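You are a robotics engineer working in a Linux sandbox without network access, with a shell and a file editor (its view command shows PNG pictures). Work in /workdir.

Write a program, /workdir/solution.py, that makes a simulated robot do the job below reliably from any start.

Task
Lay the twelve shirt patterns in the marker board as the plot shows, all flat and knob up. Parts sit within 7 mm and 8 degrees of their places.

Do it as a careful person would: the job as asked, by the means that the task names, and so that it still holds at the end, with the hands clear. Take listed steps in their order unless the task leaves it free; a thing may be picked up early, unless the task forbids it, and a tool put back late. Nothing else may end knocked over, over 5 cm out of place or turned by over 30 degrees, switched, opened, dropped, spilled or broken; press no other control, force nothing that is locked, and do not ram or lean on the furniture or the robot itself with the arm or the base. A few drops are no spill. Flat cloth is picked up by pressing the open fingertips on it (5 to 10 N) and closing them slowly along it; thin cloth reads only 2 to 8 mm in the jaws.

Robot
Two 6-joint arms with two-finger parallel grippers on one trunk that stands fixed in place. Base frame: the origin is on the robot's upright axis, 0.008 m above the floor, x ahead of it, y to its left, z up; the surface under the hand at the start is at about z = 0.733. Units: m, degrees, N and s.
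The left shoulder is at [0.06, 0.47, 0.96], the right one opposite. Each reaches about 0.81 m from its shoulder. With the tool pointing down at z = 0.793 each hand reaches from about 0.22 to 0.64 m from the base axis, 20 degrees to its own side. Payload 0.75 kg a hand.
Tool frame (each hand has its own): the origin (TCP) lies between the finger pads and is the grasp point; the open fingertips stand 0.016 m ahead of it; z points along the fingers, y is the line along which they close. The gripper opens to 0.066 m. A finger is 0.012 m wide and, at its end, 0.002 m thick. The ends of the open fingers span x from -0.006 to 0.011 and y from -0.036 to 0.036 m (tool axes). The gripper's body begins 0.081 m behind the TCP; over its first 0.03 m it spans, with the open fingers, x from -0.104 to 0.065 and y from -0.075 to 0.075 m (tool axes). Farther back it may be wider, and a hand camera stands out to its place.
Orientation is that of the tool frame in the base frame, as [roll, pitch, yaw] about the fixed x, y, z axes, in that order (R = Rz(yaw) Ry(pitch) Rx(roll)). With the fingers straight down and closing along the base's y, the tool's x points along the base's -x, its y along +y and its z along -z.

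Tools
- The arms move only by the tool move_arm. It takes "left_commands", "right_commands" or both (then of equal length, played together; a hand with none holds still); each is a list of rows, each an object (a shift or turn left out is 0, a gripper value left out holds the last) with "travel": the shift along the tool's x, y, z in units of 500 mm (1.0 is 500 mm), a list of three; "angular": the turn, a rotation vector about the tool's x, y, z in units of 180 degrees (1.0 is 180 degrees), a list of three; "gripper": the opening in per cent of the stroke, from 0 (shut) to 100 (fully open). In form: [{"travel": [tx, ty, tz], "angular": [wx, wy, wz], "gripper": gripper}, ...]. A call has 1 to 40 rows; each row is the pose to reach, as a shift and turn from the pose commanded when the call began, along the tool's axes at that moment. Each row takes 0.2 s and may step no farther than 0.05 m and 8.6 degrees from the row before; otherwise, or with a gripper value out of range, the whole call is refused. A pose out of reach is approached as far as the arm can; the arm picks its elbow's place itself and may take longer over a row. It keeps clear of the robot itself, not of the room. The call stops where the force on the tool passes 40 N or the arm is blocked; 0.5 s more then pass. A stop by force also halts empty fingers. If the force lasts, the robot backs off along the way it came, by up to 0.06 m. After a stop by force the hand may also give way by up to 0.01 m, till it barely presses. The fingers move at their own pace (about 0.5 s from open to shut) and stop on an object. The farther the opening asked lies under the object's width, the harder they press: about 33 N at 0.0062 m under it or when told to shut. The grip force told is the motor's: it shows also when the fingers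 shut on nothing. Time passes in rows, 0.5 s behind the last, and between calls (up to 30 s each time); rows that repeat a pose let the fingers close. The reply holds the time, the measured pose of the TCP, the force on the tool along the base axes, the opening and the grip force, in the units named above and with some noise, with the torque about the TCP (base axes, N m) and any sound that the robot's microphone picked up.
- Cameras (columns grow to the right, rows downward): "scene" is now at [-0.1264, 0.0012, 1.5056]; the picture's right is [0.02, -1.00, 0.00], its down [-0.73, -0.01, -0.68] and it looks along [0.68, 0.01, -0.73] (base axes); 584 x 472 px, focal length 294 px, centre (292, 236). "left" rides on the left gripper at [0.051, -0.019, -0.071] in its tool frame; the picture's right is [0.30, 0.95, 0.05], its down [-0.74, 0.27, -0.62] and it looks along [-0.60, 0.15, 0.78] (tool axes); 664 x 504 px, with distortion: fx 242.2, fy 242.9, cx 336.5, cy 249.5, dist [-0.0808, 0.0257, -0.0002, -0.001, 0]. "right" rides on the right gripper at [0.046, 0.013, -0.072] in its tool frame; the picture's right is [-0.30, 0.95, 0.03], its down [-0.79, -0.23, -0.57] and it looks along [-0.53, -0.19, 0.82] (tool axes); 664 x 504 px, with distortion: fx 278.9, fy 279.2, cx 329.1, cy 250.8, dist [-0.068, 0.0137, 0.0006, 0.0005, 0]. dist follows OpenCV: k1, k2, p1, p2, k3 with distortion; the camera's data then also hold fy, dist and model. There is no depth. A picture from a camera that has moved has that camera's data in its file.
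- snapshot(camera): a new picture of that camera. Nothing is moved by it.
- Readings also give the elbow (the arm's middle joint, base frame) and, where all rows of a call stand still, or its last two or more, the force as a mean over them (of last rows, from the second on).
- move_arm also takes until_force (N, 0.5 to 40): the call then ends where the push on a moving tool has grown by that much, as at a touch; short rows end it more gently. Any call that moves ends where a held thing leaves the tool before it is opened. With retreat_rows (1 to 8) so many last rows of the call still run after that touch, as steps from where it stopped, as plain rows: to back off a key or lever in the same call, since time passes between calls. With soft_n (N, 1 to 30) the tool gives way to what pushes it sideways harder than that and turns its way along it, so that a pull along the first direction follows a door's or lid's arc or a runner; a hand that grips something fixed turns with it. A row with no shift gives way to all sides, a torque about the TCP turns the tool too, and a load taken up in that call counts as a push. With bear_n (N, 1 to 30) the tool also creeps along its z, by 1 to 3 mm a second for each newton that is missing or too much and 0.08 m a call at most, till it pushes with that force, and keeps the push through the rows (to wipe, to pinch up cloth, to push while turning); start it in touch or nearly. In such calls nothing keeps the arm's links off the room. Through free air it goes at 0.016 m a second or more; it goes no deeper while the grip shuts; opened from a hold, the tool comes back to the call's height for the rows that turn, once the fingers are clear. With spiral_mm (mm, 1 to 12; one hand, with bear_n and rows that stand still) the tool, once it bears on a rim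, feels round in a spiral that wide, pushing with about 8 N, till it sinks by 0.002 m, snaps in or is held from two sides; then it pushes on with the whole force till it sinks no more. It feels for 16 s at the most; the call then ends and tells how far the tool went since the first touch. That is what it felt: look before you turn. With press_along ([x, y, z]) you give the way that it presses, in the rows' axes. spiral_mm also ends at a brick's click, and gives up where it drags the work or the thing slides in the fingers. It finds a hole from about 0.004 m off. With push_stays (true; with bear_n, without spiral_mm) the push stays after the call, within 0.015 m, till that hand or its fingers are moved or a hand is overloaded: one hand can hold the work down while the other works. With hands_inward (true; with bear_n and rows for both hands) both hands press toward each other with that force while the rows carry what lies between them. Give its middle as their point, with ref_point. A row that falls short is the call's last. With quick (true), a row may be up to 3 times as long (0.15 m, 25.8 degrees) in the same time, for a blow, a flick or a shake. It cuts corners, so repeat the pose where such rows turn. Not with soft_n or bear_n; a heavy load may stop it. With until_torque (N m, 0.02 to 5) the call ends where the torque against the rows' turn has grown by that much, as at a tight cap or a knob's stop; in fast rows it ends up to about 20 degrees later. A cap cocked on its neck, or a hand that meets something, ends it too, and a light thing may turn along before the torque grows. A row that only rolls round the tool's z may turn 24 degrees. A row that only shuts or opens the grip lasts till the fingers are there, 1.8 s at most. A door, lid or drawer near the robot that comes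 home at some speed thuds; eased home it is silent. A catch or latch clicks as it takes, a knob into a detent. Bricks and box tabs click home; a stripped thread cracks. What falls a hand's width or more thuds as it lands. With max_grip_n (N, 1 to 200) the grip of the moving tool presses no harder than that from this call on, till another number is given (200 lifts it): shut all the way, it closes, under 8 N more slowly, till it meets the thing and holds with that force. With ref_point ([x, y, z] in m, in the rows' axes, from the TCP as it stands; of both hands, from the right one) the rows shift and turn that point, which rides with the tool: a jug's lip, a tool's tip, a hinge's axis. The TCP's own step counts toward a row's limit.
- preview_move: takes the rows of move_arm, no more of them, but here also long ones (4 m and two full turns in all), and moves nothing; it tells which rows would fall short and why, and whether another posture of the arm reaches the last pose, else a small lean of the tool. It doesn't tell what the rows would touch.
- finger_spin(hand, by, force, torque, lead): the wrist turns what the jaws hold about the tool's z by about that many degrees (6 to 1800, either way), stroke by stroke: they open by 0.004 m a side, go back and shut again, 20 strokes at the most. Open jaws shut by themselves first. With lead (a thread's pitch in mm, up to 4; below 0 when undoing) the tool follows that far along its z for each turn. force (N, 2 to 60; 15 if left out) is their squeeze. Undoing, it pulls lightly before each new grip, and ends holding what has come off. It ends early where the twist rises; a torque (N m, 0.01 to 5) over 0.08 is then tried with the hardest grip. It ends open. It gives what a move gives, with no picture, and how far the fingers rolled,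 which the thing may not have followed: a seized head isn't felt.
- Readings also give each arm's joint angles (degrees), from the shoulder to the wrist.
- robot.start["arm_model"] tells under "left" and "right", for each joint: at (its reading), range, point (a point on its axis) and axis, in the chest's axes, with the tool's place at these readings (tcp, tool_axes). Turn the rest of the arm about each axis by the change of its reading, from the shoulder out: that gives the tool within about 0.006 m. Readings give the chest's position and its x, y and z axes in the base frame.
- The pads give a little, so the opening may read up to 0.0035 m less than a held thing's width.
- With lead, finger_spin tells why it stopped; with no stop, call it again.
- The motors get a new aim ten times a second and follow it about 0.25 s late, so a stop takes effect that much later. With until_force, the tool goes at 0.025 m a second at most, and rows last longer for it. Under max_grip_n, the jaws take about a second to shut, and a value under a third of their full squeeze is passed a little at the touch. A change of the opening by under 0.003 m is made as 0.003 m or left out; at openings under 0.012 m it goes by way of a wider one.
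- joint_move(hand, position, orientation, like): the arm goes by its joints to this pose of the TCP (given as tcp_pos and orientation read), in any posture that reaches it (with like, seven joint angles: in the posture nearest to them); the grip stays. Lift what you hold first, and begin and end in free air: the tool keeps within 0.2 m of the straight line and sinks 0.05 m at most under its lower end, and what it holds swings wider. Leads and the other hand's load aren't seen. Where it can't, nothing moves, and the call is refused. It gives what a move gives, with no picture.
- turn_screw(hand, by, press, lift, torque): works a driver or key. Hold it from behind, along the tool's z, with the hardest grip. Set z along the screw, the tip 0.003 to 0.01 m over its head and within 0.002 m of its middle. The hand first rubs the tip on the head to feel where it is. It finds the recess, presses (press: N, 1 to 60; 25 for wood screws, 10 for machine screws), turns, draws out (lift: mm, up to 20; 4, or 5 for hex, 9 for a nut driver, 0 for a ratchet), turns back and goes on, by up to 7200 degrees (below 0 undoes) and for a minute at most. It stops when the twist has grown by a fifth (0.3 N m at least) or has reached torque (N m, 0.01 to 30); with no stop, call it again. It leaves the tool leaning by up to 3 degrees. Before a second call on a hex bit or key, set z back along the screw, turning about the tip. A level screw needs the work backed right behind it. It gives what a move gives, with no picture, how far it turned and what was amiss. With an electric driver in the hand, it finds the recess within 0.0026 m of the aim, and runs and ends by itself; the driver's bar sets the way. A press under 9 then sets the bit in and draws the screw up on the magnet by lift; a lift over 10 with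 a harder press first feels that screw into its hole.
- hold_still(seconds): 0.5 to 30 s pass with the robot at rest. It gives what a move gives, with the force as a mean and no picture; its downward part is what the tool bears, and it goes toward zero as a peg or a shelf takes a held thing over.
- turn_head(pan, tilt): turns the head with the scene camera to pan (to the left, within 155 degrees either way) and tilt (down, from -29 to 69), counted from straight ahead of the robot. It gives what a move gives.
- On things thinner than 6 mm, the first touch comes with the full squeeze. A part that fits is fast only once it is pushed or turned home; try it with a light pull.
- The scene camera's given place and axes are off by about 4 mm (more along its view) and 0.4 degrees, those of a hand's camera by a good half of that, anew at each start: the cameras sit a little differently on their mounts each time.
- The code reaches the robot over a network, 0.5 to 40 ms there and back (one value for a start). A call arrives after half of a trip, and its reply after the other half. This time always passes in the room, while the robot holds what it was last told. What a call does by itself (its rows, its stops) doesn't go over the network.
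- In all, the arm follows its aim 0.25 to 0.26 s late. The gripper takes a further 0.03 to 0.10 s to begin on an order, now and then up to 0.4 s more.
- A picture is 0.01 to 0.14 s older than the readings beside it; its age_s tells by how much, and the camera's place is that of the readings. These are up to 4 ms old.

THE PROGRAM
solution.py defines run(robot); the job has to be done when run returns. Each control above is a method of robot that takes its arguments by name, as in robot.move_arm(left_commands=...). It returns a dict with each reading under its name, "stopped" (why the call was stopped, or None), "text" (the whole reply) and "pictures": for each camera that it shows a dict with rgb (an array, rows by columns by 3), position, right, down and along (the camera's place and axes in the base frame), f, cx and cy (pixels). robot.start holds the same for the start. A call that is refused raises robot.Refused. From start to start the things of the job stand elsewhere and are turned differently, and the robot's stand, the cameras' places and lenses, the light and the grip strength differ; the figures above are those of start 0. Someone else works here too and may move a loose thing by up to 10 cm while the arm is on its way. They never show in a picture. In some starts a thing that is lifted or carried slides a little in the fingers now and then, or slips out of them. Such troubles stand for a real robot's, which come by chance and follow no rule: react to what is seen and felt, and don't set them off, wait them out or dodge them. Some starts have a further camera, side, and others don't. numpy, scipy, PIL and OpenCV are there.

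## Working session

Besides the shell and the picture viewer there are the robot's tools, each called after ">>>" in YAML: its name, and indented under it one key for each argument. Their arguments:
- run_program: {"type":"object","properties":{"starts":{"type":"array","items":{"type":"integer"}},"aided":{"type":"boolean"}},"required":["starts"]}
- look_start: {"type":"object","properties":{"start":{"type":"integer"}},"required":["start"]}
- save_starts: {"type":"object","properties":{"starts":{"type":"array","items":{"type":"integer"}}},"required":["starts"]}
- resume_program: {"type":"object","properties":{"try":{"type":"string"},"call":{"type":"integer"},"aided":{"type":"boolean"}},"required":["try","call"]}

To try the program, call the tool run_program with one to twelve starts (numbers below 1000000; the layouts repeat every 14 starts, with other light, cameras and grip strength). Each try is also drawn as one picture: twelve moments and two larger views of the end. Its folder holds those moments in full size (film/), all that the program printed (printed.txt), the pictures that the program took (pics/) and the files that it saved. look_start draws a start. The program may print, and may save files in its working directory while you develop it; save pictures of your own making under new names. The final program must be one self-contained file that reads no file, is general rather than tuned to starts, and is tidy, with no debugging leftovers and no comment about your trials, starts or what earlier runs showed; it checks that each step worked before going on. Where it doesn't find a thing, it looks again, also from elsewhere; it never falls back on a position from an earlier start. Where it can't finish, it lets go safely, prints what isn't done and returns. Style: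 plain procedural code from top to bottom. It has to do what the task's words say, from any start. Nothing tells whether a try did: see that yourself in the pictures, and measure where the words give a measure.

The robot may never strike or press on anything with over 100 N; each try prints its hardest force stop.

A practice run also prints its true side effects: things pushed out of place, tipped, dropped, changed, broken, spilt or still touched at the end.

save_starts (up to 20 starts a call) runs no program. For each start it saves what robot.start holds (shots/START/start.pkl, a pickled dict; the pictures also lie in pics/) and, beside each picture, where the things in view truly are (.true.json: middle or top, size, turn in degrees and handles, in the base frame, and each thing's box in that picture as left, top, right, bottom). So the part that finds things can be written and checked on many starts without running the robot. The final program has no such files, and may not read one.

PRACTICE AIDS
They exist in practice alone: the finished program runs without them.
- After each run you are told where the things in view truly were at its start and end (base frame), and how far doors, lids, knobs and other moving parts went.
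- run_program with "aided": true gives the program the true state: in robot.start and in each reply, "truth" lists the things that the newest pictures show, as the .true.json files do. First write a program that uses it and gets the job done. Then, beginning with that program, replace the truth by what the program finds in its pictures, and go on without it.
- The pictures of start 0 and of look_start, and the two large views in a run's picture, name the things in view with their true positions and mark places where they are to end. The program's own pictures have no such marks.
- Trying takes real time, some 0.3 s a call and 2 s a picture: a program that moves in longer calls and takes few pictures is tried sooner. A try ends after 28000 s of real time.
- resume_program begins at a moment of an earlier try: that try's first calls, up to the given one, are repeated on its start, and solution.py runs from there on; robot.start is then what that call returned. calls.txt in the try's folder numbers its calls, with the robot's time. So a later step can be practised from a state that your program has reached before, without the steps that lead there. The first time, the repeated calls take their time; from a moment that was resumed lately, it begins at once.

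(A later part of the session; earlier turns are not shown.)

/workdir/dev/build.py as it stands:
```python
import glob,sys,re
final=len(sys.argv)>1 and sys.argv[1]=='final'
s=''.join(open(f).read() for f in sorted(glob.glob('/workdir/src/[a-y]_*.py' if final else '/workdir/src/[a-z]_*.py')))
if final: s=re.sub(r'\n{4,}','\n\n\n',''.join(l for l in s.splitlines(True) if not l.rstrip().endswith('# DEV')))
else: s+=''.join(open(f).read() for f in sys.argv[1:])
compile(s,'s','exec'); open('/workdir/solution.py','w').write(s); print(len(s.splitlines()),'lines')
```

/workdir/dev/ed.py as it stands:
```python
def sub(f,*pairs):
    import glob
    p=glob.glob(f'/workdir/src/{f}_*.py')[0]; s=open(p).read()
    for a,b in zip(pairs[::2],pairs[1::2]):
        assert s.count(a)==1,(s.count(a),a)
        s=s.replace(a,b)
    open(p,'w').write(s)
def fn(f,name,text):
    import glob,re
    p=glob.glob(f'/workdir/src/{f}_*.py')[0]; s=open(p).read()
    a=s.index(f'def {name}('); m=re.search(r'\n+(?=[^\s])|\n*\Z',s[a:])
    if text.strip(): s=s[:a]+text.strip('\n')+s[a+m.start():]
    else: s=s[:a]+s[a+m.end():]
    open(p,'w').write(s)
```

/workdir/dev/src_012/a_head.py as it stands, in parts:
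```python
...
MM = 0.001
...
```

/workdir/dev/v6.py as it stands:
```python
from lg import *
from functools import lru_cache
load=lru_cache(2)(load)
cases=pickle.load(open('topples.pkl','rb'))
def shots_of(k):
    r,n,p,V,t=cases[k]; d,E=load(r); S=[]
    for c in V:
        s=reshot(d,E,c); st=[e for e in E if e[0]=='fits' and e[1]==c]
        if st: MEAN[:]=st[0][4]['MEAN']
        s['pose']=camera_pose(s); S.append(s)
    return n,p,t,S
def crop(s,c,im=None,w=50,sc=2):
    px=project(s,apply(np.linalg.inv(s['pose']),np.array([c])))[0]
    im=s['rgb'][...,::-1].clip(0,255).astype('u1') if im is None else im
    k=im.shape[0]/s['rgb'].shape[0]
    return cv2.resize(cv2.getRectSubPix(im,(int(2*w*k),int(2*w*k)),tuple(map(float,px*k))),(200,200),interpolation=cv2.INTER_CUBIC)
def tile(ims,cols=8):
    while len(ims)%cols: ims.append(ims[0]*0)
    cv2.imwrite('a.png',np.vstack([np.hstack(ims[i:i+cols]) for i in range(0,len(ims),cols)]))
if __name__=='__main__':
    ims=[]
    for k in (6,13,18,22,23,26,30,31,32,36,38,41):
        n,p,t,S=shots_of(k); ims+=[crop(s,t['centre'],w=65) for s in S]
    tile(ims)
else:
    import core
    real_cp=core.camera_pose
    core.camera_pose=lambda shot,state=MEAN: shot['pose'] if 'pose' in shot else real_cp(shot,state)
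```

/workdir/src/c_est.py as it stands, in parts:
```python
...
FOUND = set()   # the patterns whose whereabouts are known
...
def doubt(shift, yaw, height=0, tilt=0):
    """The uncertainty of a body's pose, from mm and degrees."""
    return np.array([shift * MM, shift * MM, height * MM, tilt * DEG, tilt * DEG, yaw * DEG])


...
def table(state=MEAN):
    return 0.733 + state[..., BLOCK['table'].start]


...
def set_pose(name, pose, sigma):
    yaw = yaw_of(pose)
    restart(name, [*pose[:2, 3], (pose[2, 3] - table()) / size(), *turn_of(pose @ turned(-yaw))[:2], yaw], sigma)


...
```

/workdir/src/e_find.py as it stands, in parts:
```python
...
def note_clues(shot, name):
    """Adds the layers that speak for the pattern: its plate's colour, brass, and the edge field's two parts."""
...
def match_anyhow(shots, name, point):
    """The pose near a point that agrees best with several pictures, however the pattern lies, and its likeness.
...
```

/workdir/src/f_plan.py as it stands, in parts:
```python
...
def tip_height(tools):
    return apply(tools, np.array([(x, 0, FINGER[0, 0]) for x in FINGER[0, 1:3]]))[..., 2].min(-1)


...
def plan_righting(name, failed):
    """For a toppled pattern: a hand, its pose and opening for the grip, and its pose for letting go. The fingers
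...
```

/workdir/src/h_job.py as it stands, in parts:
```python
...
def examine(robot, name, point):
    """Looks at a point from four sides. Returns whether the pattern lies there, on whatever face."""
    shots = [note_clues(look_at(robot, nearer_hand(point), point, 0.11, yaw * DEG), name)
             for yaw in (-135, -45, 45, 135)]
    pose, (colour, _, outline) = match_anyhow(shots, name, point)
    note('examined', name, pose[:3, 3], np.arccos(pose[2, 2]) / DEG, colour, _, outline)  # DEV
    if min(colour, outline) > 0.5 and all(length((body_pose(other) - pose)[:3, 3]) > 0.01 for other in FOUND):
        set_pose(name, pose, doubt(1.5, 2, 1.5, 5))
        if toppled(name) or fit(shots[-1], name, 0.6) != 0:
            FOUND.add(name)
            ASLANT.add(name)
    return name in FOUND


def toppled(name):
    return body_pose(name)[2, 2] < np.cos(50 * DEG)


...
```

```bash
cd /workdir/dev; cat core.py | head -40; cat > v8.py <<'EOF'
from v6 import *
import core
core.note=lambda *a,**k: print('   ',*map(fmt,a))
for k in (6,13,18,22,23,26,30,31,32,36,38,41):
    n,p,t,S=shots_of(k); c=np.array(t['centre'])
    for s in S: note_clues(s,n)
    P,l=match_anyhow(S,n,c[:2]+[.01,-.01])
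    set_pose(n,P,doubt(1.5,2,1.5,5)); FOUND.add(n)
    print(k,n,t['tilt'],c,l, toppled(n))
    t0=time.time()
    if toppled(n):
        hand,grip,op,end=plan_righting(n,[])
        print('    opening %.0f tip above table %.1f  %.1fs'%(op,(tip_height(grip)-table())/MM,time.time()-t0))
EOF
python3 v8.py
```

```text
import glob,os,pickle,sys,time
os.environ['OPENBLAS_NUM_THREADS']='1'
for f in sorted(glob.glob('/workdir/src/[a-z]_*.py')): exec(compile(open(f).read(),f,'exec'))
np.set_printoptions(precision=2,suppress=True,linewidth=200,sign=' ')
COV0=COVARIANCE.copy()
def fresh(start):
    MEAN[:]=0; COVARIANCE[:]=COV0; FOUND.clear(); WHITE.clear(); HELD.clear(); load_arms(start)
class Fake:
    def __init__(s,l): s.l=l
    def snapshot(s,camera): return s.l
def shot_of(l):
    note_readings(l['last']); return take_picture(Fake(l),l['cam'])
def overlay(shot,fits,sc=2):
    im=shot['rgb'][...,::-1]*(0.6+0.4*shot['open'][...,None])+np.array([0,0,60])*(1-shot['open'][...,None])
    im=cv2.resize(im.clip(0,255).astype('u1'),None,fx=sc,fy=sc,interpolation=cv2.INTER_CUBIC)
    last={f[0]:f for f in fits}
    for name,share,chi,n,tr,b in last.values():
        for _,pts,px,nr,off,*_ in tr:
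            for p,o in zip(px,off): cv2.circle(im,tuple((((p+.5)*sc-.5)*16).astype(int)),16,(0,0,255) if not abs(o)<1.3 else (0,160,0),-1,16,4)
        if tr: cv2.putText(im,'%.2f/%.0f'%(share,chi),tuple((tr[0][2].mean(0)*sc).astype(int)),0,.45,(255,0,255),1,16)
    return im
6 yoke 125 [ 0.55 -0.23  0.74] [ 1.    0.67  0.95] True
    righting yoke right tilt 120.46 pinch 0.86 lean 36.00 cost 10.63 end 95.29 0.00 [0.40 -0.33]
    opening 63 tip above table 1.5  0.4s
13 collar 96 [ 0.38 -0.31  0.74] [ 0.9   1.    0.73] True
    righting collar right tilt 94.86 knob 0.04 lean -29.00 cost 0.70 end 24.98 0.07 [0.37 -0.30]
    opening 40 tip above table 0.1  0.4s
18 pocket 2 120 [ 0.51  0.6   0.74] [ 0.62  0.    0.53] True
    righting pocket 2 left tilt 62.74 pinch 0.04 lean -20.00 cost 1.80 end 12.94 0.05 [0.34 0.12]
    opening 74 tip above table 6.2  0.3s
22 collar 96 [ 0.42 -0.42  0.74] [ 1.    0.85  0.86] True
    righting collar right tilt 96.05 knob 0.02 lean 36.00 cost 0.09 end 18.09 0.20 [0.32 -0.29]
    opening 40 tip above table 1.9  0.3s
23 yoke 125 [ 0.43 -0.48  0.74] [ 0.42  0.78  0.6 ] True
    righting yoke right tilt 121.33 knob 0.08 lean 41.00 cost 3.15 end 38.68 0.07 [0.39 -0.32]
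    opening 40 tip above table 1.4  0.3s
26 cuff 1 13 [ 0.56  0.35  0.74] [ 0.83  0.69  0.75] False
30 collar stand 95 [ 0.29  0.15  0.74] [ 0.99  0.83  0.79] True
    righting collar stand left tilt 93.62 knob 0.03 lean 12.00 cost 3.31 end 39.66 0.99 [0.44 0.08]
    opening 40 tip above table -1.6  0.3s
31 collar 96 [ 0.39 -0.07  0.75] [ 0.82  1.    0.73] True
    righting collar right tilt 96.98 knob 0.07 lean 36.00 cost 0.12 end 19.37 0.14 [0.50 -0.34]
    opening 40 tip above table 11.2  0.3s
32 yoke 125 [ 0.4  -0.38  0.74] [ 0.56  0.88  0.62] True
    righting yoke right tilt 121.55 knob 0.04 lean 41.00 cost 2.70 end 38.65 0.10 [0.47 -0.34]
    opening 40 tip above table 0.6  0.2s
36 pocket 1 120 [ 0.31  0.45  0.75] [ 1.    0.63  0.78] True
    righting pocket 1 left tilt 117.72 pinch 0.03 lean 41.00 cost 3.46 end 34.77 0.53 [0.50 0.34]
    opening 69 tip above table 4.5  0.4s
38 cuff 1 114 [ 0.44  0.2   0.75] [ 0.81  0.92  0.7 ] True
    righting cuff 1 left tilt 113.47 knob 0.03 lean 36.00 cost 2.58 end 35.52 0.17 [0.47 0.34]
    opening 40 tip above table 0.3  0.4s
41 yoke 125 [ 0.27  0.32  0.74] [ 1.    0.83  0.91] True
    righting yoke left tilt 123.02 knob 0.00 lean 41.00 cost 3.86 end 40.02 0.10 [0.52 0.34]
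    opening 40 tip above table 2.8  0.3s
```

```bash
cd /workdir/dev; python3 - <<'EOF'
from ed import *
sub('h',"if min(colour, outline) > 0.5 and all(","if colour > 0.35 and outline > 0.5 and all(")
EOF
python3 build.py
```

```text
1540 lines
```

>>> run_program:
  starts: [4,8,9,10,12,13]
  aided: true

```text
start 4: the program ran to its end; ended at 920 s after 571 calls; force stops 0; side effects: none; picture: runs/014_start4/film.png
truly, at the start (base frame, m): back pattern middle [0.683, 0.271, 0.743], turned 125.0 degrees; front pattern middle [0.557, -0.24, 0.743], turned -53.0 degrees; front pattern middle [0.518, 0.28, 0.743], turned 52.0 degrees; sleeve pattern middle [0.291, -0.235, 0.743], turned 88.0 degrees; sleeve pattern middle [0.41, -0.243, 0.743], turned -97.0 degrees; yoke pattern middle [0.384, -0.354, 0.743], turned 37.0 degrees; collar pattern middle [0.254, -0.409, 0.743], turned 61.0 degrees; collar stand pattern middle [0.323, 0.165, 0.743], turned 102.0 degrees; cuff pattern middle [0.575, 0.404, 0.743], turned -12.0 degrees; cuff pattern middle [0.373, 0.375, 0.743], turned -86.0 degrees; pocket pattern middle [0.37, 0.291, 0.743], turned -55.0 degrees; pocket pattern middle [0.416, 0.433, 0.743], turned -107.0 degrees
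truly, at the end (base frame, m): back pattern middle [0.429, 0.09, 0.752], turned -102.0 degrees; front pattern middle [0.517, 0.074, 0.752], turned -102.0 degrees; front pattern middle [0.577, 0.057, 0.752], turned 78.0 degrees; sleeve pattern middle [0.462, -0.049, 0.752], turned 78.0 degrees; sleeve pattern middle [0.388, -0.036, 0.752], turned -102.0 degrees; yoke pattern middle [0.519, -0.049, 0.752], turned -103.0 degrees; collar pattern middle [0.539, -0.052, 0.752], turned -102.0 degrees; collar stand pattern middle [0.555, -0.056, 0.752], turned -102.0 degrees; cuff pattern middle [0.566, -0.09, 0.752], turned 77.0 degrees; cuff pattern middle [0.578, -0.039, 0.752], turned -102.0 degrees; pocket pattern middle [0.502, -0.104, 0.752], turned -102.0 degrees; pocket pattern middle [0.533, -0.112, 0.752], turned -102.0 degrees; overlock thread cone middle [0.357, -0.811, 0.788], turned -102.0 degrees
All twelve patterns lie flat in their places.
calls 571 cpu 64 123 FAILED pocket 1 F F F; 170 FAILED pocket 2 T F F

start 8: the program ran to its end; ended at 1437 s after 679 calls; force stops 0; side effects: none; picture: runs/014_start8/film.png
truly, at the start (base frame, m): back pattern middle [0.67, 0.438, 0.747], turned 107.0 degrees; front pattern middle [0.401, 0.224, 0.747], turned -145.0 degrees; front pattern middle [0.369, -0.357, 0.747], turned -108.0 degrees; sleeve pattern middle [0.557, -0.27, 0.747], turned -56.0 degrees; sleeve pattern middle [0.25, -0.285, 0.747], turned 67.0 degrees; yoke pattern middle [0.263, 0.303, 0.747], turned 162.0 degrees; collar pattern middle [0.554, -0.39, 0.747], turned 142.0 degrees; collar stand pattern middle [0.404, -0.467, 0.747], turned -20.0 degrees; cuff pattern middle [0.502, 0.416, 0.747], turned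 -37.0 degrees; cuff pattern middle [0.39, 0.313, 0.747], turned -78.0 degrees; pocket pattern middle [0.574, 0.21, 0.747], turned -89.0 degrees; pocket pattern middle [0.32, 0.472, 0.747], turned -75.0 degrees; marker plot middle [0.753, 0.022, 0.874], turned -94.0 degrees
truly, at the end (base frame, m): back pattern middle [0.367, 0.064, 0.757], turned -93.0 degrees; front pattern middle [0.459, 0.059, 0.757], turned -93.0 degrees; front pattern middle [0.52, 0.054, 0.757], turned 87.0 degrees; sleeve pattern middle [0.344, -0.068, 0.757], turned -93.0 degrees; sleeve pattern middle [0.42, -0.07, 0.757], turned 87.0 degrees; yoke pattern middle [0.479, -0.06, 0.757], turned -93.0 degrees; collar pattern middle [0.501, -0.061, 0.757], turned -94.0 degrees; collar stand pattern middle [0.517, -0.063, 0.757], turned -93.0 degrees; cuff pattern middle [0.535, -0.044, 0.757], turned -93.0 degrees; cuff pattern middle [0.532, -0.093, 0.757], turned -93.0 degrees; pocket pattern middle [0.468, -0.117, 0.757], turned -93.0 degrees; pocket pattern middle [0.502, -0.122, 0.757], turned -94.0 degrees
All twelve patterns lie flat in their places.
calls 679 cpu 127 243 FAILED cuff 2 F F F

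start 9: the program ran to its end; ended at 1274 s after 673 calls; force stops 1, the hardest at 44 N; side effects: none; picture: runs/014_start9/film.png
truly, at the start (base frame, m): back pattern middle [0.715, 0.326, 0.743], turned 6.0 degrees; front pattern middle [0.29, -0.264, 0.743], turned 99.0 degrees; front pattern middle [0.312, -0.508, 0.743], turned 60.0 degrees; sleeve pattern middle [0.417, 0.219, 0.743], turned 60.0 degrees; sleeve pattern middle [0.42, -0.269, 0.743], turned 83.0 degrees; yoke pattern middle [0.271, 0.032, 0.743], turned 80.0 degrees; collar pattern middle [0.517, -0.422, 0.743], turned 24.0 degrees; collar stand pattern middle [0.496, -0.497, 0.743], turned -2.0 degrees; cuff pattern middle [0.623, 0.091, 0.743], turned 80.0 degrees; cuff pattern middle [0.312, 0.137, 0.743], turned -70.0 degrees; pocket pattern middle [0.366, 0.47, 0.743], turned -100.0 degrees; pocket pattern middle [0.322, 0.242, 0.743], turned 76.0 degrees
truly, at the end (base frame, m): back pattern middle [0.393, 0.023, 0.752], turned -92.0 degrees; front pattern middle [0.484, 0.018, 0.752], turned -92.0 degrees; front pattern middle [0.547, 0.015, 0.752], turned 88.0 degrees; sleeve pattern middle [0.377, -0.11, 0.752], turned -92.0 degrees; sleeve pattern middle [0.452, -0.109, 0.752], turned 88.0 degrees; yoke pattern middle [0.506, -0.099, 0.752], turned -92.0 degrees; collar pattern middle [0.528, -0.1, 0.752], turned -92.0 degrees; collar stand pattern middle [0.546, -0.101, 0.752], turned -92.0 degrees; cuff pattern middle [0.565, -0.081, 0.752], turned -92.0 degrees; cuff pattern middle [0.562, -0.132, 0.752], turned -92.0 degrees; pocket pattern middle [0.531, -0.16, 0.752], turned -92.0 degrees; pocket pattern middle [0.502, -0.158, 0.752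], turned -92.0 degrees
All twelve patterns lie flat in their places.
calls 673 cpu 97 244 FAILED pocket 1 F F F; 357 STOP stopped in row 4 (right hand): the force on the tool passed its limit at 44 N (the readings are from after the stop); the commanded pose is now the measured one; 395 FAILED collar stand F F F

start 10: the program ran to its end; ended at 878 s after 540 calls; force stops 0; side effects: none; picture: runs/014_start10/film.png
truly, at the start (base frame, m): back pattern middle [0.64, 0.412, 0.741], turned 52.0 degrees; front pattern middle [0.306, -0.43, 0.741], turned 95.0 degrees; front pattern middle [0.485, -0.467, 0.741], turned -11.0 degrees; sleeve pattern middle [0.414, 0.33, 0.741], turned 171.0 degrees; sleeve pattern middle [0.383, -0.232, 0.741], turned -177.0 degrees; yoke pattern middle [0.651, -0.217, 0.741], turned -23.0 degrees; collar pattern middle [0.632, -0.365, 0.741], turned -179.0 degrees; collar stand pattern middle [0.315, 0.276, 0.741], turned 95.0 degrees; cuff pattern middle [0.614, 0.171, 0.741], turned 36.0 degrees; cuff pattern middle [0.329, 0.454, 0.741], turned 86.0 degrees; pocket pattern middle [0.249, 0.31, 0.741], turned 19.0 degrees; pocket pattern middle [0.271, 0.432, 0.741], turned -149.0 degrees
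truly, at the end (base frame, m): back pattern middle [0.366, 0.078, 0.751], turned -85.0 degrees; front pattern middle [0.46, 0.086, 0.751], turned -85.0 degrees; front pattern middle [0.523, 0.088, 0.751], turned 95.0 degrees; sleeve pattern middle [0.363, -0.06, 0.751], turned -86.0 degrees; sleeve pattern middle [0.441, -0.053, 0.751], turned 95.0 degrees; yoke pattern middle [0.497, -0.034, 0.751], turned -85.0 degrees; collar pattern middle [0.52, -0.033, 0.751], turned -86.0 degrees; collar stand pattern middle [0.536, -0.031, 0.751], turned -86.0 degrees; cuff pattern middle [0.551, -0.009, 0.751], turned 95.0 degrees; cuff pattern middle [0.557, -0.06, 0.751], turned -85.0 degrees; pocket pattern middle [0.497, -0.094, 0.751], turned -85.0 degrees; pocket pattern middle [0.527, -0.092, 0.751], turned -85.0 degrees
All twelve patterns lie flat in their places.
calls 540 cpu 61 119 FAILED pocket 1 F F F

start 12: the program ran to its end; ended at 1668 s after 747 calls; force stops 0; side effects: none; picture: runs/014_start12/film.png
truly, at the start (base frame, m): back pattern middle [0.311, -0.44, 0.741], turned 66.0 degrees; front pattern middle [0.342, 0.31, 0.741], turned -81.0 degrees; front pattern middle [0.269, -0.186, 0.741], turned 92.0 degrees; sleeve pattern middle [0.465, 0.339, 0.741], turned -85.0 degrees; sleeve pattern middle [0.464, -0.209, 0.741], turned -104.0 degrees; yoke pattern middle [0.574, -0.345, 0.741], turned -141.0 degrees; collar pattern middle [0.393, -0.298, 0.741], turned -154.0 degrees; collar stand pattern middle [0.232, 0.523, 0.741], turned 16.0 degrees; cuff pattern middle [0.695, 0.363, 0.741], turned -139.0 degrees; cuff pattern middle [0.429, 0.442, 0.741], turned 175.0 degrees; pocket pattern middle [0.229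, 0.402, 0.741], turned 59.0 degrees; pocket pattern middle [0.463, 0.576, 0.741], turned 112.0 degrees
truly, at the end (base frame, m): back pattern middle [0.34, 0.106, 0.751], turned -89.0 degrees; front pattern middle [0.429, 0.107, 0.751], turned -89.0 degrees; front pattern middle [0.492, 0.108, 0.751], turned 91.0 degrees; sleeve pattern middle [0.403, -0.026, 0.751], turned 91.0 degrees; sleeve pattern middle [0.325, -0.03, 0.751], turned -89.0 degrees; yoke pattern middle [0.459, -0.014, 0.751], turned -89.0 degrees; collar pattern middle [0.483, -0.012, 0.751], turned -89.0 degrees; collar stand pattern middle [0.498, -0.011, 0.751], turned -89.0 degrees; cuff pattern middle [0.516, -0.041, 0.751], turned 91.0 degrees; cuff pattern middle [0.515, 0.01, 0.751], turned -89.0 degrees; pocket pattern middle [0.454, -0.072, 0.751], turned -88.0 degrees; pocket pattern middle [0.487, -0.072, 0.751], turned -88.0 degrees; overlock thread cone middle [0.472, -0.791, 0.792], turned -89.0 degrees
All twelve patterns lie flat in their places.
calls 747 cpu 132 297 FAILED cuff 2 F F F

start 13: the program ran to its end; ended at 1563 s after 729 calls; force stops 2, the hardest at 56 N; side effects: none; picture: runs/014_start13/film.png
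truly, at the start (base frame, m): back pattern middle [0.558, 0.294, 0.746], turned -142.0 degrees; front pattern middle [0.242, -0.185, 0.746], turned -94.0 degrees; front pattern middle [0.416, 0.307, 0.746], turned 76.0 degrees; sleeve pattern middle [0.539, -0.272, 0.746], turned 94.0 degrees; sleeve pattern middle [0.412, -0.208, 0.746], turned -71.0 degrees; yoke pattern middle [0.471, -0.451, 0.746], turned -84.0 degrees; collar pattern middle [0.387, -0.395, 0.746], turned 28.0 degrees; collar stand pattern middle [0.243, 0.242, 0.746], turned -75.0 degrees; cuff pattern middle [0.386, 0.495, 0.746], turned 70.0 degrees; cuff pattern middle [0.312, 0.378, 0.746], turned 134.0 degrees; pocket pattern middle [0.496, 0.516, 0.746], turned 44.0 degrees; pocket pattern middle [0.347, 0.426, 0.746], turned 66.0 degrees
truly, at the end (base frame, m): back pattern middle [0.349, 0.121, 0.757], turned -94.0 degrees; front pattern middle [0.445, 0.116, 0.757], turned -94.0 degrees; front pattern middle [0.511, 0.109, 0.757], turned 86.0 degrees; sleeve pattern middle [0.323, -0.019, 0.757], turned -93.0 degrees; sleeve pattern middle [0.406, -0.021, 0.757], turned 87.0 degrees; yoke pattern middle [0.464, -0.012, 0.757], turned -94.0 degrees; collar pattern middle [0.488, -0.013, 0.757], turned -94.0 degrees; collar stand pattern middle [0.505, -0.014, 0.757], turned -94.0 degrees; cuff pattern middle [0.522, -0.047, 0.757], turned -94.0 degrees; cuff pattern middle [0.526, 0.005, 0.757], turned -94.0 degrees; pocket pattern middle [0.49, -0.077, 0.757], turned -94.0 degrees; pocket pattern middle [0.456, -0.075, 0.757], turned -93.0 degrees; overlock thread cone middle [0.411, -0.786, 0.791], turned -94.0 degrees; cone dish middle [0.317, -0.781, 0.745], turned -94.0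 degrees
All twelve patterns lie flat in their places.
calls 729 cpu 123 119 FAILED pocket 2 F F F; 349 STOP joint 2 at its end (1 ; 354 STOP joint 2 at its end (1 ; 357 STOP joint 2 at its end (1 ; 383 FAILED yoke F F F; 386 STOP joint 2 at its end (1 ; 389 STOP joint 2 at its end (1 ; 392 STOP stopped in row 3 (right hand): the force on the tool passed its limit at 56 N (the readings are from after the stop); the commanded pose is now the measured one; 396 STOP joint 2 at its end (1 ; 410 STOP joint 2 at its end (1 ; 414 STOP joint 2 at its end (1 ; 417 STOP joint 2 at its end (1
```

```bash
cd /workdir/dev; python3 lg.py 014_start9 335 420 0; echo; python3 lg.py 014_start13 325 450 0 | cut -c1-200
```

```text
338 pack 4.00 [0.00 -1.80] [1.80 1.50] [0.00 0.00]
342 pack 4.00 [0.00 -1.80] [1.80 1.50] [0.00 0.00]
353 flat cuff 2 0.46 1.25 -1.00 0.98
353 laid cuff 2 err [0.62 -6.28 0.17] 179.4 tilt 0/0.0 z [0.743, 0.762] off [1.49 1.83] -0.2
353 righting collar stand right tilt 72.14 knob 0.06 lean 12.00 cost 1.23 end 18.43 0.26 [0.52 -0.34]
357 STOP stopped in row 4 (right hand): the force on the tool passed its limit at 44 N (the readings are from after the stop); the commanded pose is now the measured one
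357 settled 0 11.83 False
358 pinched 0.00
374 examined collar stand [0.34 -0.46 0.71] 106.50 0.91 0.00 0.39
387 examined collar stand [0.51 -0.50 0.74] 8.24 0.94 0.93 0.69
387 plan collar stand right -10 255 0.22 0.46 None
395 FAILED collar stand False False False
406 examined collar stand [0.51 -0.50 0.73] 2.14 0.94 0.88 0.67
406 plan collar stand right 12 75 0.26 0.50 None
413 pregrip collar stand err [-3.04 -4.79 -0.57] -0.8 tilt 0/1.1 z [0.733, 0.752]
414 grip 10.00
418 pack 4.00 [0.00 -0.30] [1.20 2.10] [0.00 0.00]
420 pack 4.00 [0.00 -0.30] [1.20 2.10] [0.00 0.00]

334 examined yoke [0.65 -0.07 0.74] 74.61 0.78 0.00 0.78
334 righting yoke right tilt 74.61 knob 0.42 lean 41.00 cost 218.67 end 74.61 0.05 [0.45 -0.33]
340 settled 2 4.10 False
341 pinched 0.00
348 route 9.53
349 STOP joint 2 at its end (1 
351 route 12.08
353 route 11.73
354 STOP joint 2 at its end (1 
356 route 11.80
357 STOP joint 2 at its end (1 
358 examined yoke [0.79 -0.03 0.76] 89.76 0.00 0.81 0.29
359 route 2.72
369 examined yoke [0.68 0.16 0.79] 80.38 1.00 1.00 0.45
381 examined yoke [0.67 -0.06 0.75] 28.08 1.00 0.00 0.74
381 plan yoke right -42 90 400.69 6.03 [0.40 -0.00]
381 route 14.89
383 FAILED yoke False False False
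383 route 3.42
385 route 9.29
386 STOP joint 2 at its end (1 
388 route 11.47
389 STOP joint 2 at its end (1 
391 route 11.93
392 STOP stopped in row 3 (right hand): the force on the tool passed its limit at 56 N (the readings are from after the stop); the commanded pose is now the measured one
395 route 9.35
396 STOP joint 2 at its end (1 
397 examined yoke [0.77 -0.04 0.76] 84.93 0.00 0.62 0.16
398 route 3.00
409 examined yoke [0.68 -0.05 0.74] 54.21 1.00 0.00 0.70
409 righting yoke right tilt 54.21 knob 0.10 lean 41.00 cost 313.23 end 54.21 0.07 [0.37 -0.33]
409 route 13.38
410 STOP joint 2 at its end (1 
411 route 2.07
413 route 8.93
414 STOP joint 2 at its end (1 
416 route 11.59
417 STOP joint 2 at its end (1 
419 route 11.53
420 STOP joint 2 at its end (1 
422 route 11.42
423 STOP joint 2 at its end (1 
424 examined yoke [0.70 -0.07 0.74] 139.70 1.00 0.00 0.55
424 righting yoke right tilt 139.70 knob 0.05 lean 36.00 cost 437.17 end 61.80 0.08 [0.39 -0.32]
425 route 11.24
426 STOP joint 2 at its end (1 
427 route 2.39
429 route 9.30
430 STOP joint 2 at its end (1 
432 route 17.57
433 STOP joint 2 at its end (1 
435 route 17.47
436 STOP joint 2 at its end (1 
438 route 17.88
439 STOP joint 2 at its end (1 
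440 examined yoke [0.78 -0.04 0.76] 70.94 0.00 0.70 0.32
441 route 2.50
```

```bash
cd /workdir/dev; cat v1.py; cat zm.py; python3 lg.py 014_start4 40 200 0 | cut -c1-200
```

```text
from lg import *
def track(run):
    d,E=load(run); st=[e for e in E if e[0]=='call' and e[5]][0]; restore(st[5]); cmd={}; out=[]
    for e in E:
        if e[0]!='call': continue
        if e[5]: cmd={h:e[5]['ARM'][h]['command'] for h in ARM}
        if e[2]=='joint_move': cmd[e[3]['hand']]=frame(e[3]['position'],Rotation.from_euler('xyz',e[3]['orientation'],degrees=True).as_rotvec())
        if e[2]=='move_arm' and cmd:
            h='left' if 'left_commands' in e[3] else 'right'; rows=e[3][h+'_commands']; r=rows[-1]
            c0=cmd[h]; cmd[h]=cmd[h]@frame(np.array(r['travel'])*.5,np.array(r['angular'])*np.pi)
            out.append((e[1],h,len(rows),c0,cmd[h],read_pose(e[4],h),e[4]['clock'],e[4]['stopped'] or any('reach' in k for k in e[4])))
    return out
if __name__=='__main__':
  for c,h,n,c0,c1,p,t,s in track(sys.argv[1]):
    if int(sys.argv[2])<=c<=int(sys.argv[3]): print(c,n,t,'cmd',inverse(h,c1)/DEG,'c-r',(inverse(h,c1)-inverse(h,p))/DEG,'dcmd mm',(c1-c0)[:3,3]/MM,'%.2f'%(length(turn_of(np.linalg.inv(c0)@c1))/DEG))
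from lg import *
from functools import lru_cache
load=lru_cache(4)(load)
def pname(a): return [n for n in [*KIND,'board'] if n.replace(' ','')==a][0]
def zoom(spec,w=100,h=75,sc=4):
    r,c,n=spec.split(':'); d,E=load(r.replace('_','_start')); n=pname(n)
    c=max(e[1] for e in E if e[0]=='call' and e[2]=='snapshot' and e[1]<=int(c))
    shot=reshot(d,E,c); F=[f for e in E if e[0]=='fits' and e[1]==c for f in e[2]]
    if os.environ.get('NEW'): FITS.clear(); loosen(n,doubt(.5,.5)); fit(shot,n); F=list(FITS); print(spec,F[-1][5])
    own=[f for f in F if f[0]==n and f[4]]
    p=own[-1][4][0][2].mean(0) if own else project(shot,body_to_camera(shot,n)[:3,3])
    k=6 if n=='board' else 3.5 if np.ptp(OUTLINE[n],axis=0).min()>.05 else 1.5
    im=overlay(shot,F,sc/k); im=cv2.getRectSubPix(im,(int(w*sc),int(h*sc)),tuple(float(v) for v in p*sc/k)); cv2.putText(im,spec,(5,16),0,.5,(0,255,255),1); return im
if __name__=='__main__':
    ims=[zoom(a) for a in sys.argv[1:]]; cols=min(4,len(ims))
    while len(ims)%cols: ims.append(ims[0]*0)
    cv2.imwrite('a.png',np.vstack([np.hstack(ims[i:i+cols]) for i in range(0,len(ims),cols)]))
43 examined yoke [0.38 -0.36 0.74] 7.04 0.46 1.00 0.60
43 plan cuff 2 left 0 90 0.10 4.99 [0.40 0.03]
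52 pregrip cuff 2 err [-1.57 -1.56 -1.42] 179.8 tilt 0/0.0 z [0.733, 0.752]
53 grip 9.80
65 flat cuff 2 -0.50 0.03 13.79 1.00
65 put cuff 2 err [-2.59 0.09 -1.15] -179.9 tilt 0/0.0 z [0.743, 0.761]
65 plan cuff 2 right -20 300 0.38 0.51 None
72 pregrip cuff 2 err [-2.63 -0.63 -0.98] -179.9 tilt 0/0.0 z [0.743, 0.761]
73 grip 10.00
78 pack 4.00 [0.00 -1.80] [1.80 1.50] [0.00 0.00]
79 settled 1 2.18 True
80 pack 4.00 [0.00 -1.80] [1.80 1.50] [0.00 0.00]
84 pack 4.00 [0.00 -1.80] [1.80 1.50] [0.00 0.00]
93 flat cuff 2 -0.42 0.22 -1.00 1.00
93 laid cuff 2 err [-3.15 -0.07 -0.84] -179.6 tilt 0/0.0 z [0.743, 0.761] off [2.53 1.07] -0.8
93 plan pocket 1 left 0 225 0.13 4.72 [0.40 0.03]
101 pregrip pocket 1 err [-1.30 -0.57 -1.30] -0.2 tilt 0/0.0 z [0.733, 0.752]
102 grip 10.00
117 flat pocket 1 0.15 0.65 28.36 1.00
117 put pocket 1 err [-2.71 0.27 -0.73] -0.3 tilt 0/0.0 z [0.743, 0.761]
117 plan pocket 1 right -10 285 0.32 0.25 None
123 FAILED pocket 1 False False False
137 examined pocket 1 [0.41 -0.07 0.74] 1.55 0.98 0.94 0.94
137 plan pocket 1 right -10 285 0.25 0.25 None
146 pregrip pocket 1 err [-2.63 0.25 -1.13] -0.0 tilt 0/0.3 z [0.743, 0.761]
147 grip 9.80
152 pack 4.00 [-2.40 0.00] [0.90 2.10] [0.00 0.00]
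154 pack 4.00 [-2.40 0.00] [0.90 2.10] [0.00 0.00]
156 pack 4.00 [-2.40 0.00] [0.90 2.10] [0.00 0.00]
167 flat pocket 1 -0.40 0.45 -1.00 1.00
167 laid pocket 1 err [-3.28 0.23 -1.11] -0.4 tilt 0/0.0 z [0.743, 0.761] off [1.17 2.47] -0.5
167 plan pocket 2 left 0 225 0.13 4.68 [0.40 0.03]
170 FAILED pocket 2 True False False
170 plan pocket 2 left 0 300 0.13 4.69 [0.40 0.03]
176 pregrip pocket 2 err [-1.98 -1.04 -1.33] 0.4 tilt 0/0.0 z [0.733, 0.752]
177 grip 10.00
182 settled 1 2.79 True
189 flat pocket 2 -0.23 0.28 27.77 1.00
189 put pocket 2 err [-2.49 0.01 -0.99] -0.1 tilt 0/0.0 z [0.743, 0.761]
189 plan pocket 2 right -10 285 0.33 0.21 None
196 pregrip pocket 2 err [-2.45 -0.04 -0.93] 0.3 tilt 0/0.0 z [0.743, 0.761]
197 grip 9.80
```

```bash
cd /workdir/dev; for s in 4 8 9 10 12 13; do echo == $s; python3 lg.py 014_start$s 0 900 0 | grep -E "missing|examined|FAILED|righting|inspected|pinched" | cut -c1-150; done; python3 lg.py 014_start13 441 520 0 | cut -c1-150
```

```text
== 4
32 missing yoke
43 examined yoke [0.38 -0.36 0.74] 7.04 0.46 1.00 0.60
123 FAILED pocket 1 False False False
137 examined pocket 1 [0.41 -0.07 0.74] 1.55 0.98 0.94 0.94
170 FAILED pocket 2 True False False
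569 inspected
== 8
32 missing pocket 2
43 examined pocket 2 [0.41 -0.14 0.74] 89.35 0.00 0.74 0.60
52 examined pocket 2 [0.43 -0.12 0.75] 92.49 0.05 0.99 0.48
61 examined pocket 2 [0.49 -0.13 0.75] 81.80 0.00 0.98 0.53
74 examined pocket 2 [0.33 -0.12 0.75] 97.25 0.00 0.99 0.51
83 examined pocket 2 [0.38 -0.12 0.74] 84.15 0.00 0.98 0.47
92 examined pocket 2 [0.44 0.04 0.75] 87.11 0.69 0.00 0.05
102 examined pocket 2 [0.45 -0.04 0.80] 6.72 0.05 0.19 0.16
111 examined pocket 2 [0.39 0.02 0.76] 115.52 0.11 0.00 0.04
119 examined pocket 2 [0.38 0.30 0.73] 67.15 0.62 0.00 0.37
133 examined pocket 2 [0.49 0.42 0.73] 45.78 0.47 0.00 0.45
142 examined pocket 2 [0.50 0.42 0.75] 56.02 0.55 0.00 0.39
155 examined pocket 2 [0.29 -0.01 0.75] 102.13 0.00 0.50 0.71
164 examined pocket 2 [0.40 -0.12 0.75] 81.97 0.15 0.96 0.42
173 examined pocket 2 [0.38 -0.12 0.75] 84.65 0.00 0.99 0.48
183 examined pocket 2 [0.39 -0.01 0.77] 89.54 0.22 0.00 0.03
192 examined pocket 2 [0.43 -0.12 0.75] 91.96 0.08 0.97 0.47
201 examined pocket 2 [0.43 -0.12 0.76] 66.45 0.07 0.69 0.46
210 examined pocket 2 [0.42 -0.12 0.74] 89.65 0.05 0.96 0.46
219 examined pocket 2 [0.43 -0.12 0.76] 67.13 0.12 0.71 0.53
228 examined pocket 2 [0.56 -0.11 0.74] 92.82 0.00 0.75 0.64
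239 examined pocket 2 [0.57 0.21 0.74] 4.44 1.00 1.00 0.82
243 FAILED cuff 2 False False False
254 examined cuff 2 [0.34 0.28 0.74] 7.31 0.92 0.93 0.90
677 inspected
== 9
32 missing collar stand yoke cuff 2
42 examined yoke [0.39 0.45 0.74] 64.29 0.56 0.00 0.16
51 examined yoke [0.64 0.08 0.75] 94.54 0.60 0.88 0.31
63 examined yoke [0.51 0.11 0.75] 99.11 0.64 0.99 0.49
72 examined yoke [0.55 0.11 0.74] 88.23 0.67 0.99 0.45
86 examined yoke [0.59 -0.16 0.75] 120.45 0.65 0.98 0.47
95 examined yoke [0.71 -0.66 0.73] 47.99 0.98 0.65 0.43
107 examined yoke [0.28 0.03 0.73] 7.11 0.88 1.00 0.78
121 examined collar stand [0.32 -0.27 0.73] 72.14 0.95 0.00 0.54
132 examined cuff 2 [0.63 0.08 0.73] 4.27 0.92 0.97 0.91
244 FAILED pocket 1 False False False
258 examined pocket 1 [0.40 -0.06 0.75] 3.15 0.96 0.97 0.95
353 righting collar stand right tilt 72.14 knob 0.06 lean 12.00 cost 1.23 end 18.43 0.26 [0.52 -0.34]
358 pinched 0.00
374 examined collar stand [0.34 -0.46 0.71] 106.50 0.91 0.00 0.39
387 examined collar stand [0.51 -0.50 0.74] 8.24 0.94 0.93 0.69
395 FAILED collar stand False False False
406 examined collar stand [0.51 -0.50 0.73] 2.14 0.94 0.88 0.67
671 inspected
== 10
32 missing collar
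43 examined collar [0.64 -0.36 0.73] 5.40 0.94 0.94 0.87
119 FAILED pocket 1 False False False
132 examined pocket 1 [0.40 0.08 0.74] 6.55 0.86 0.94 0.88
538 inspected
== 12
32 missing pocket 1 cuff 2 collar stand pocket 2 yoke
43 examined yoke [0.40 -0.31 0.72] 78.21 0.82 0.00 0.33
52 examined yoke [0.57 -0.34 0.73] 8.90 0.91 1.00 0.84
65 examined collar stand [0.25 0.53 0.73] 5.59 0.90 1.00 0.68
91 examined cuff 2 [0.69 0.36 0.73] 3.75 0.95 0.96 0.87
104 examined pocket 1 [0.27 0.08 0.75] 104.81 0.00 0.48 0.72
113 examined pocket 1 [0.27 0.02 0.75] 110.64 0.00 0.46 0.68
122 examined pocket 1 [0.27 0.04 0.75] 110.30 0.00 0.49 0.70
132 examined pocket 1 [0.42 0.45 0.73] 59.98 0.63 0.00 0.45
141 examined pocket 1 [0.43 0.44 0.73] 116.61 0.72 0.00 0.41
155 examined pocket 1 [0.23 0.40 0.73] 2.14 0.92 0.98 0.77
167 examined pocket 2 [0.33 -0.08 0.74] 93.79 0.00 0.98 0.50
177 examined pocket 2 [0.27 0.08 0.75] 116.77 0.00 0.50 0.68
187 examined pocket 2 [0.38 -0.08 0.74] 68.56 0.03 0.85 0.47
197 examined pocket 2 [0.34 -0.07 0.76] 51.78 0.04 0.37 0.57
206 examined pocket 2 [0.37 0.05 0.74] 74.13 0.52 0.00 0.06
216 examined pocket 2 [0.42 0.44 0.73] 102.01 0.63 0.00 0.43
225 examined pocket 2 [0.43 0.43 0.73] 61.71 0.74 0.00 0.38
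239 examined pocket 2 [0.42 0.45 0.72] 60.72 0.57 0.00 0.46
248 examined pocket 2 [0.44 0.44 0.73] 144.59 0.52 0.00 0.47
261 examined pocket 2 [0.52 -0.03 0.74] 81.70 0.03 0.98 0.56
270 examined pocket 2 [0.52 -0.02 0.74] 75.63 0.02 1.00 0.39
282 examined pocket 2 [0.65 -0.05 0.75] 106.29 0.64 0.00 0.47
291 examined pocket 2 [0.46 0.57 0.74] 3.92 0.95 0.88 0.81
297 FAILED cuff 2 False False False
308 examined cuff 2 [0.74 0.28 0.73] 4.85 0.88 1.00 0.85
745 inspected
== 13
32 missing yoke pocket 2
43 examined yoke [0.30 -0.55 0.73] 86.11 0.98 0.37 0.50
61 examined yoke [0.64 -0.06 0.74] 90.47 0.87 0.01 0.60
84 examined pocket 2 [0.50 0.51 0.74] 1.84 0.94 0.92 0.88
119 FAILED pocket 2 False False False
130 examined pocket 2 [0.52 0.46 0.74] 1.12 0.94 0.97 0.86
292 righting yoke right tilt 96.05 knob 0.35 lean 36.00 cost 119.77 end 27.18 0.02 [0.37 -0.34]
298 pinched 0.00
313 examined yoke [0.74 -0.04 0.76] 117.05 0.00 1.00 0.38
322 examined yoke [0.53 0.21 0.74] 97.37 0.89 1.00 0.33
334 examined yoke [0.65 -0.07 0.74] 74.61 0.78 0.00 0.78
334 righting yoke right tilt 74.61 knob 0.42 lean 41.00 cost 218.67 end 74.61 0.05 [0.45 -0.33]
341 pinched 0.00
358 examined yoke [0.79 -0.03 0.76] 89.76 0.00 0.81 0.29
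369 examined yoke [0.68 0.16 0.79] 80.38 1.00 1.00 0.45
381 examined yoke [0.67 -0.06 0.75] 28.08 1.00 0.00 0.74
383 FAILED yoke False False False
397 examined yoke [0.77 -0.04 0.76] 84.93 0.00 0.62 0.16
409 examined yoke [0.68 -0.05 0.74] 54.21 1.00 0.00 0.70
409 righting yoke right tilt 54.21 knob 0.10 lean 41.00 cost 313.23 end 54.21 0.07 [0.37 -0.33]
424 examined yoke [0.70 -0.07 0.74] 139.70 1.00 0.00 0.55
424 righting yoke right tilt 139.70 knob 0.05 lean 36.00 cost 437.17 end 61.80 0.08 [0.39 -0.32]
440 examined yoke [0.78 -0.04 0.76] 70.94 0.00 0.70 0.32
452 examined yoke [0.68 -0.05 0.74] 153.84 1.00 0.00 0.71
452 righting yoke right tilt 153.84 pinch 0.42 lean 0.00 cost 477.47 end 125.29 0.02 [0.32 -0.29]
469 examined yoke [0.79 -0.04 0.77] 140.64 0.00 0.87 0.22
481 examined yoke [0.67 -0.04 0.75] 126.72 0.99 0.00 0.74
481 righting yoke right tilt 126.72 knob 0.29 lean -42.00 cost 336.32 end 48.06 0.04 [0.39 -0.33]
487 pinched 0.00
507 examined yoke [0.74 -0.05 0.77] 68.05 0.00 0.97 0.10
518 examined yoke [0.68 -0.07 0.74] 27.99 1.00 0.00 0.74
528 examined yoke [0.47 -0.45 0.74] 4.52 0.38 0.99 0.64
727 inspected
441 route 2.50
452 examined yoke [0.68 -0.05 0.74] 153.84 1.00 0.00 0.71
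452 righting yoke right tilt 153.84 pinch 0.42 lean 0.00 cost 477.47 end 125.29 0.02 [0.32 -0.29]
452 route 28.97
454 STOP joint 2 at its end (1 
454 settled 0 140.61 True
456 route 3.86
458 route 9.28
459 STOP joint 2 at its end (1 
461 route 17.83
462 STOP joint 2 at its end (1 
464 route 17.67
465 STOP joint 2 at its end (1 
467 route 17.81
468 STOP joint 2 at its end (1 
469 examined yoke [0.79 -0.04 0.77] 140.64 0.00 0.87 0.22
470 route 2.31
481 examined yoke [0.67 -0.04 0.75] 126.72 0.99 0.00 0.74
481 righting yoke right tilt 126.72 knob 0.29 lean -42.00 cost 336.32 end 48.06 0.04 [0.39 -0.33]
486 STOP joint 2 at its end (1 
486 settled 0 11.81 False
487 pinched 0.00
495 route 10.30
496 STOP joint 2 at its end (1 
498 route 11.92
499 STOP stopped in row 3 (right hand): the force on the tool passed its limit at 56 N (the readings are from after the stop); the commanded pose is n
502 route 9.91
503 STOP joint 2 at its end (1 
505 route 11.51
506 STOP joint 2 at its end (1 
507 examined yoke [0.74 -0.05 0.77] 68.05 0.00 0.97 0.10
508 route 3.00
518 examined yoke [0.68 -0.07 0.74] 27.99 1.00 0.00 0.74
```

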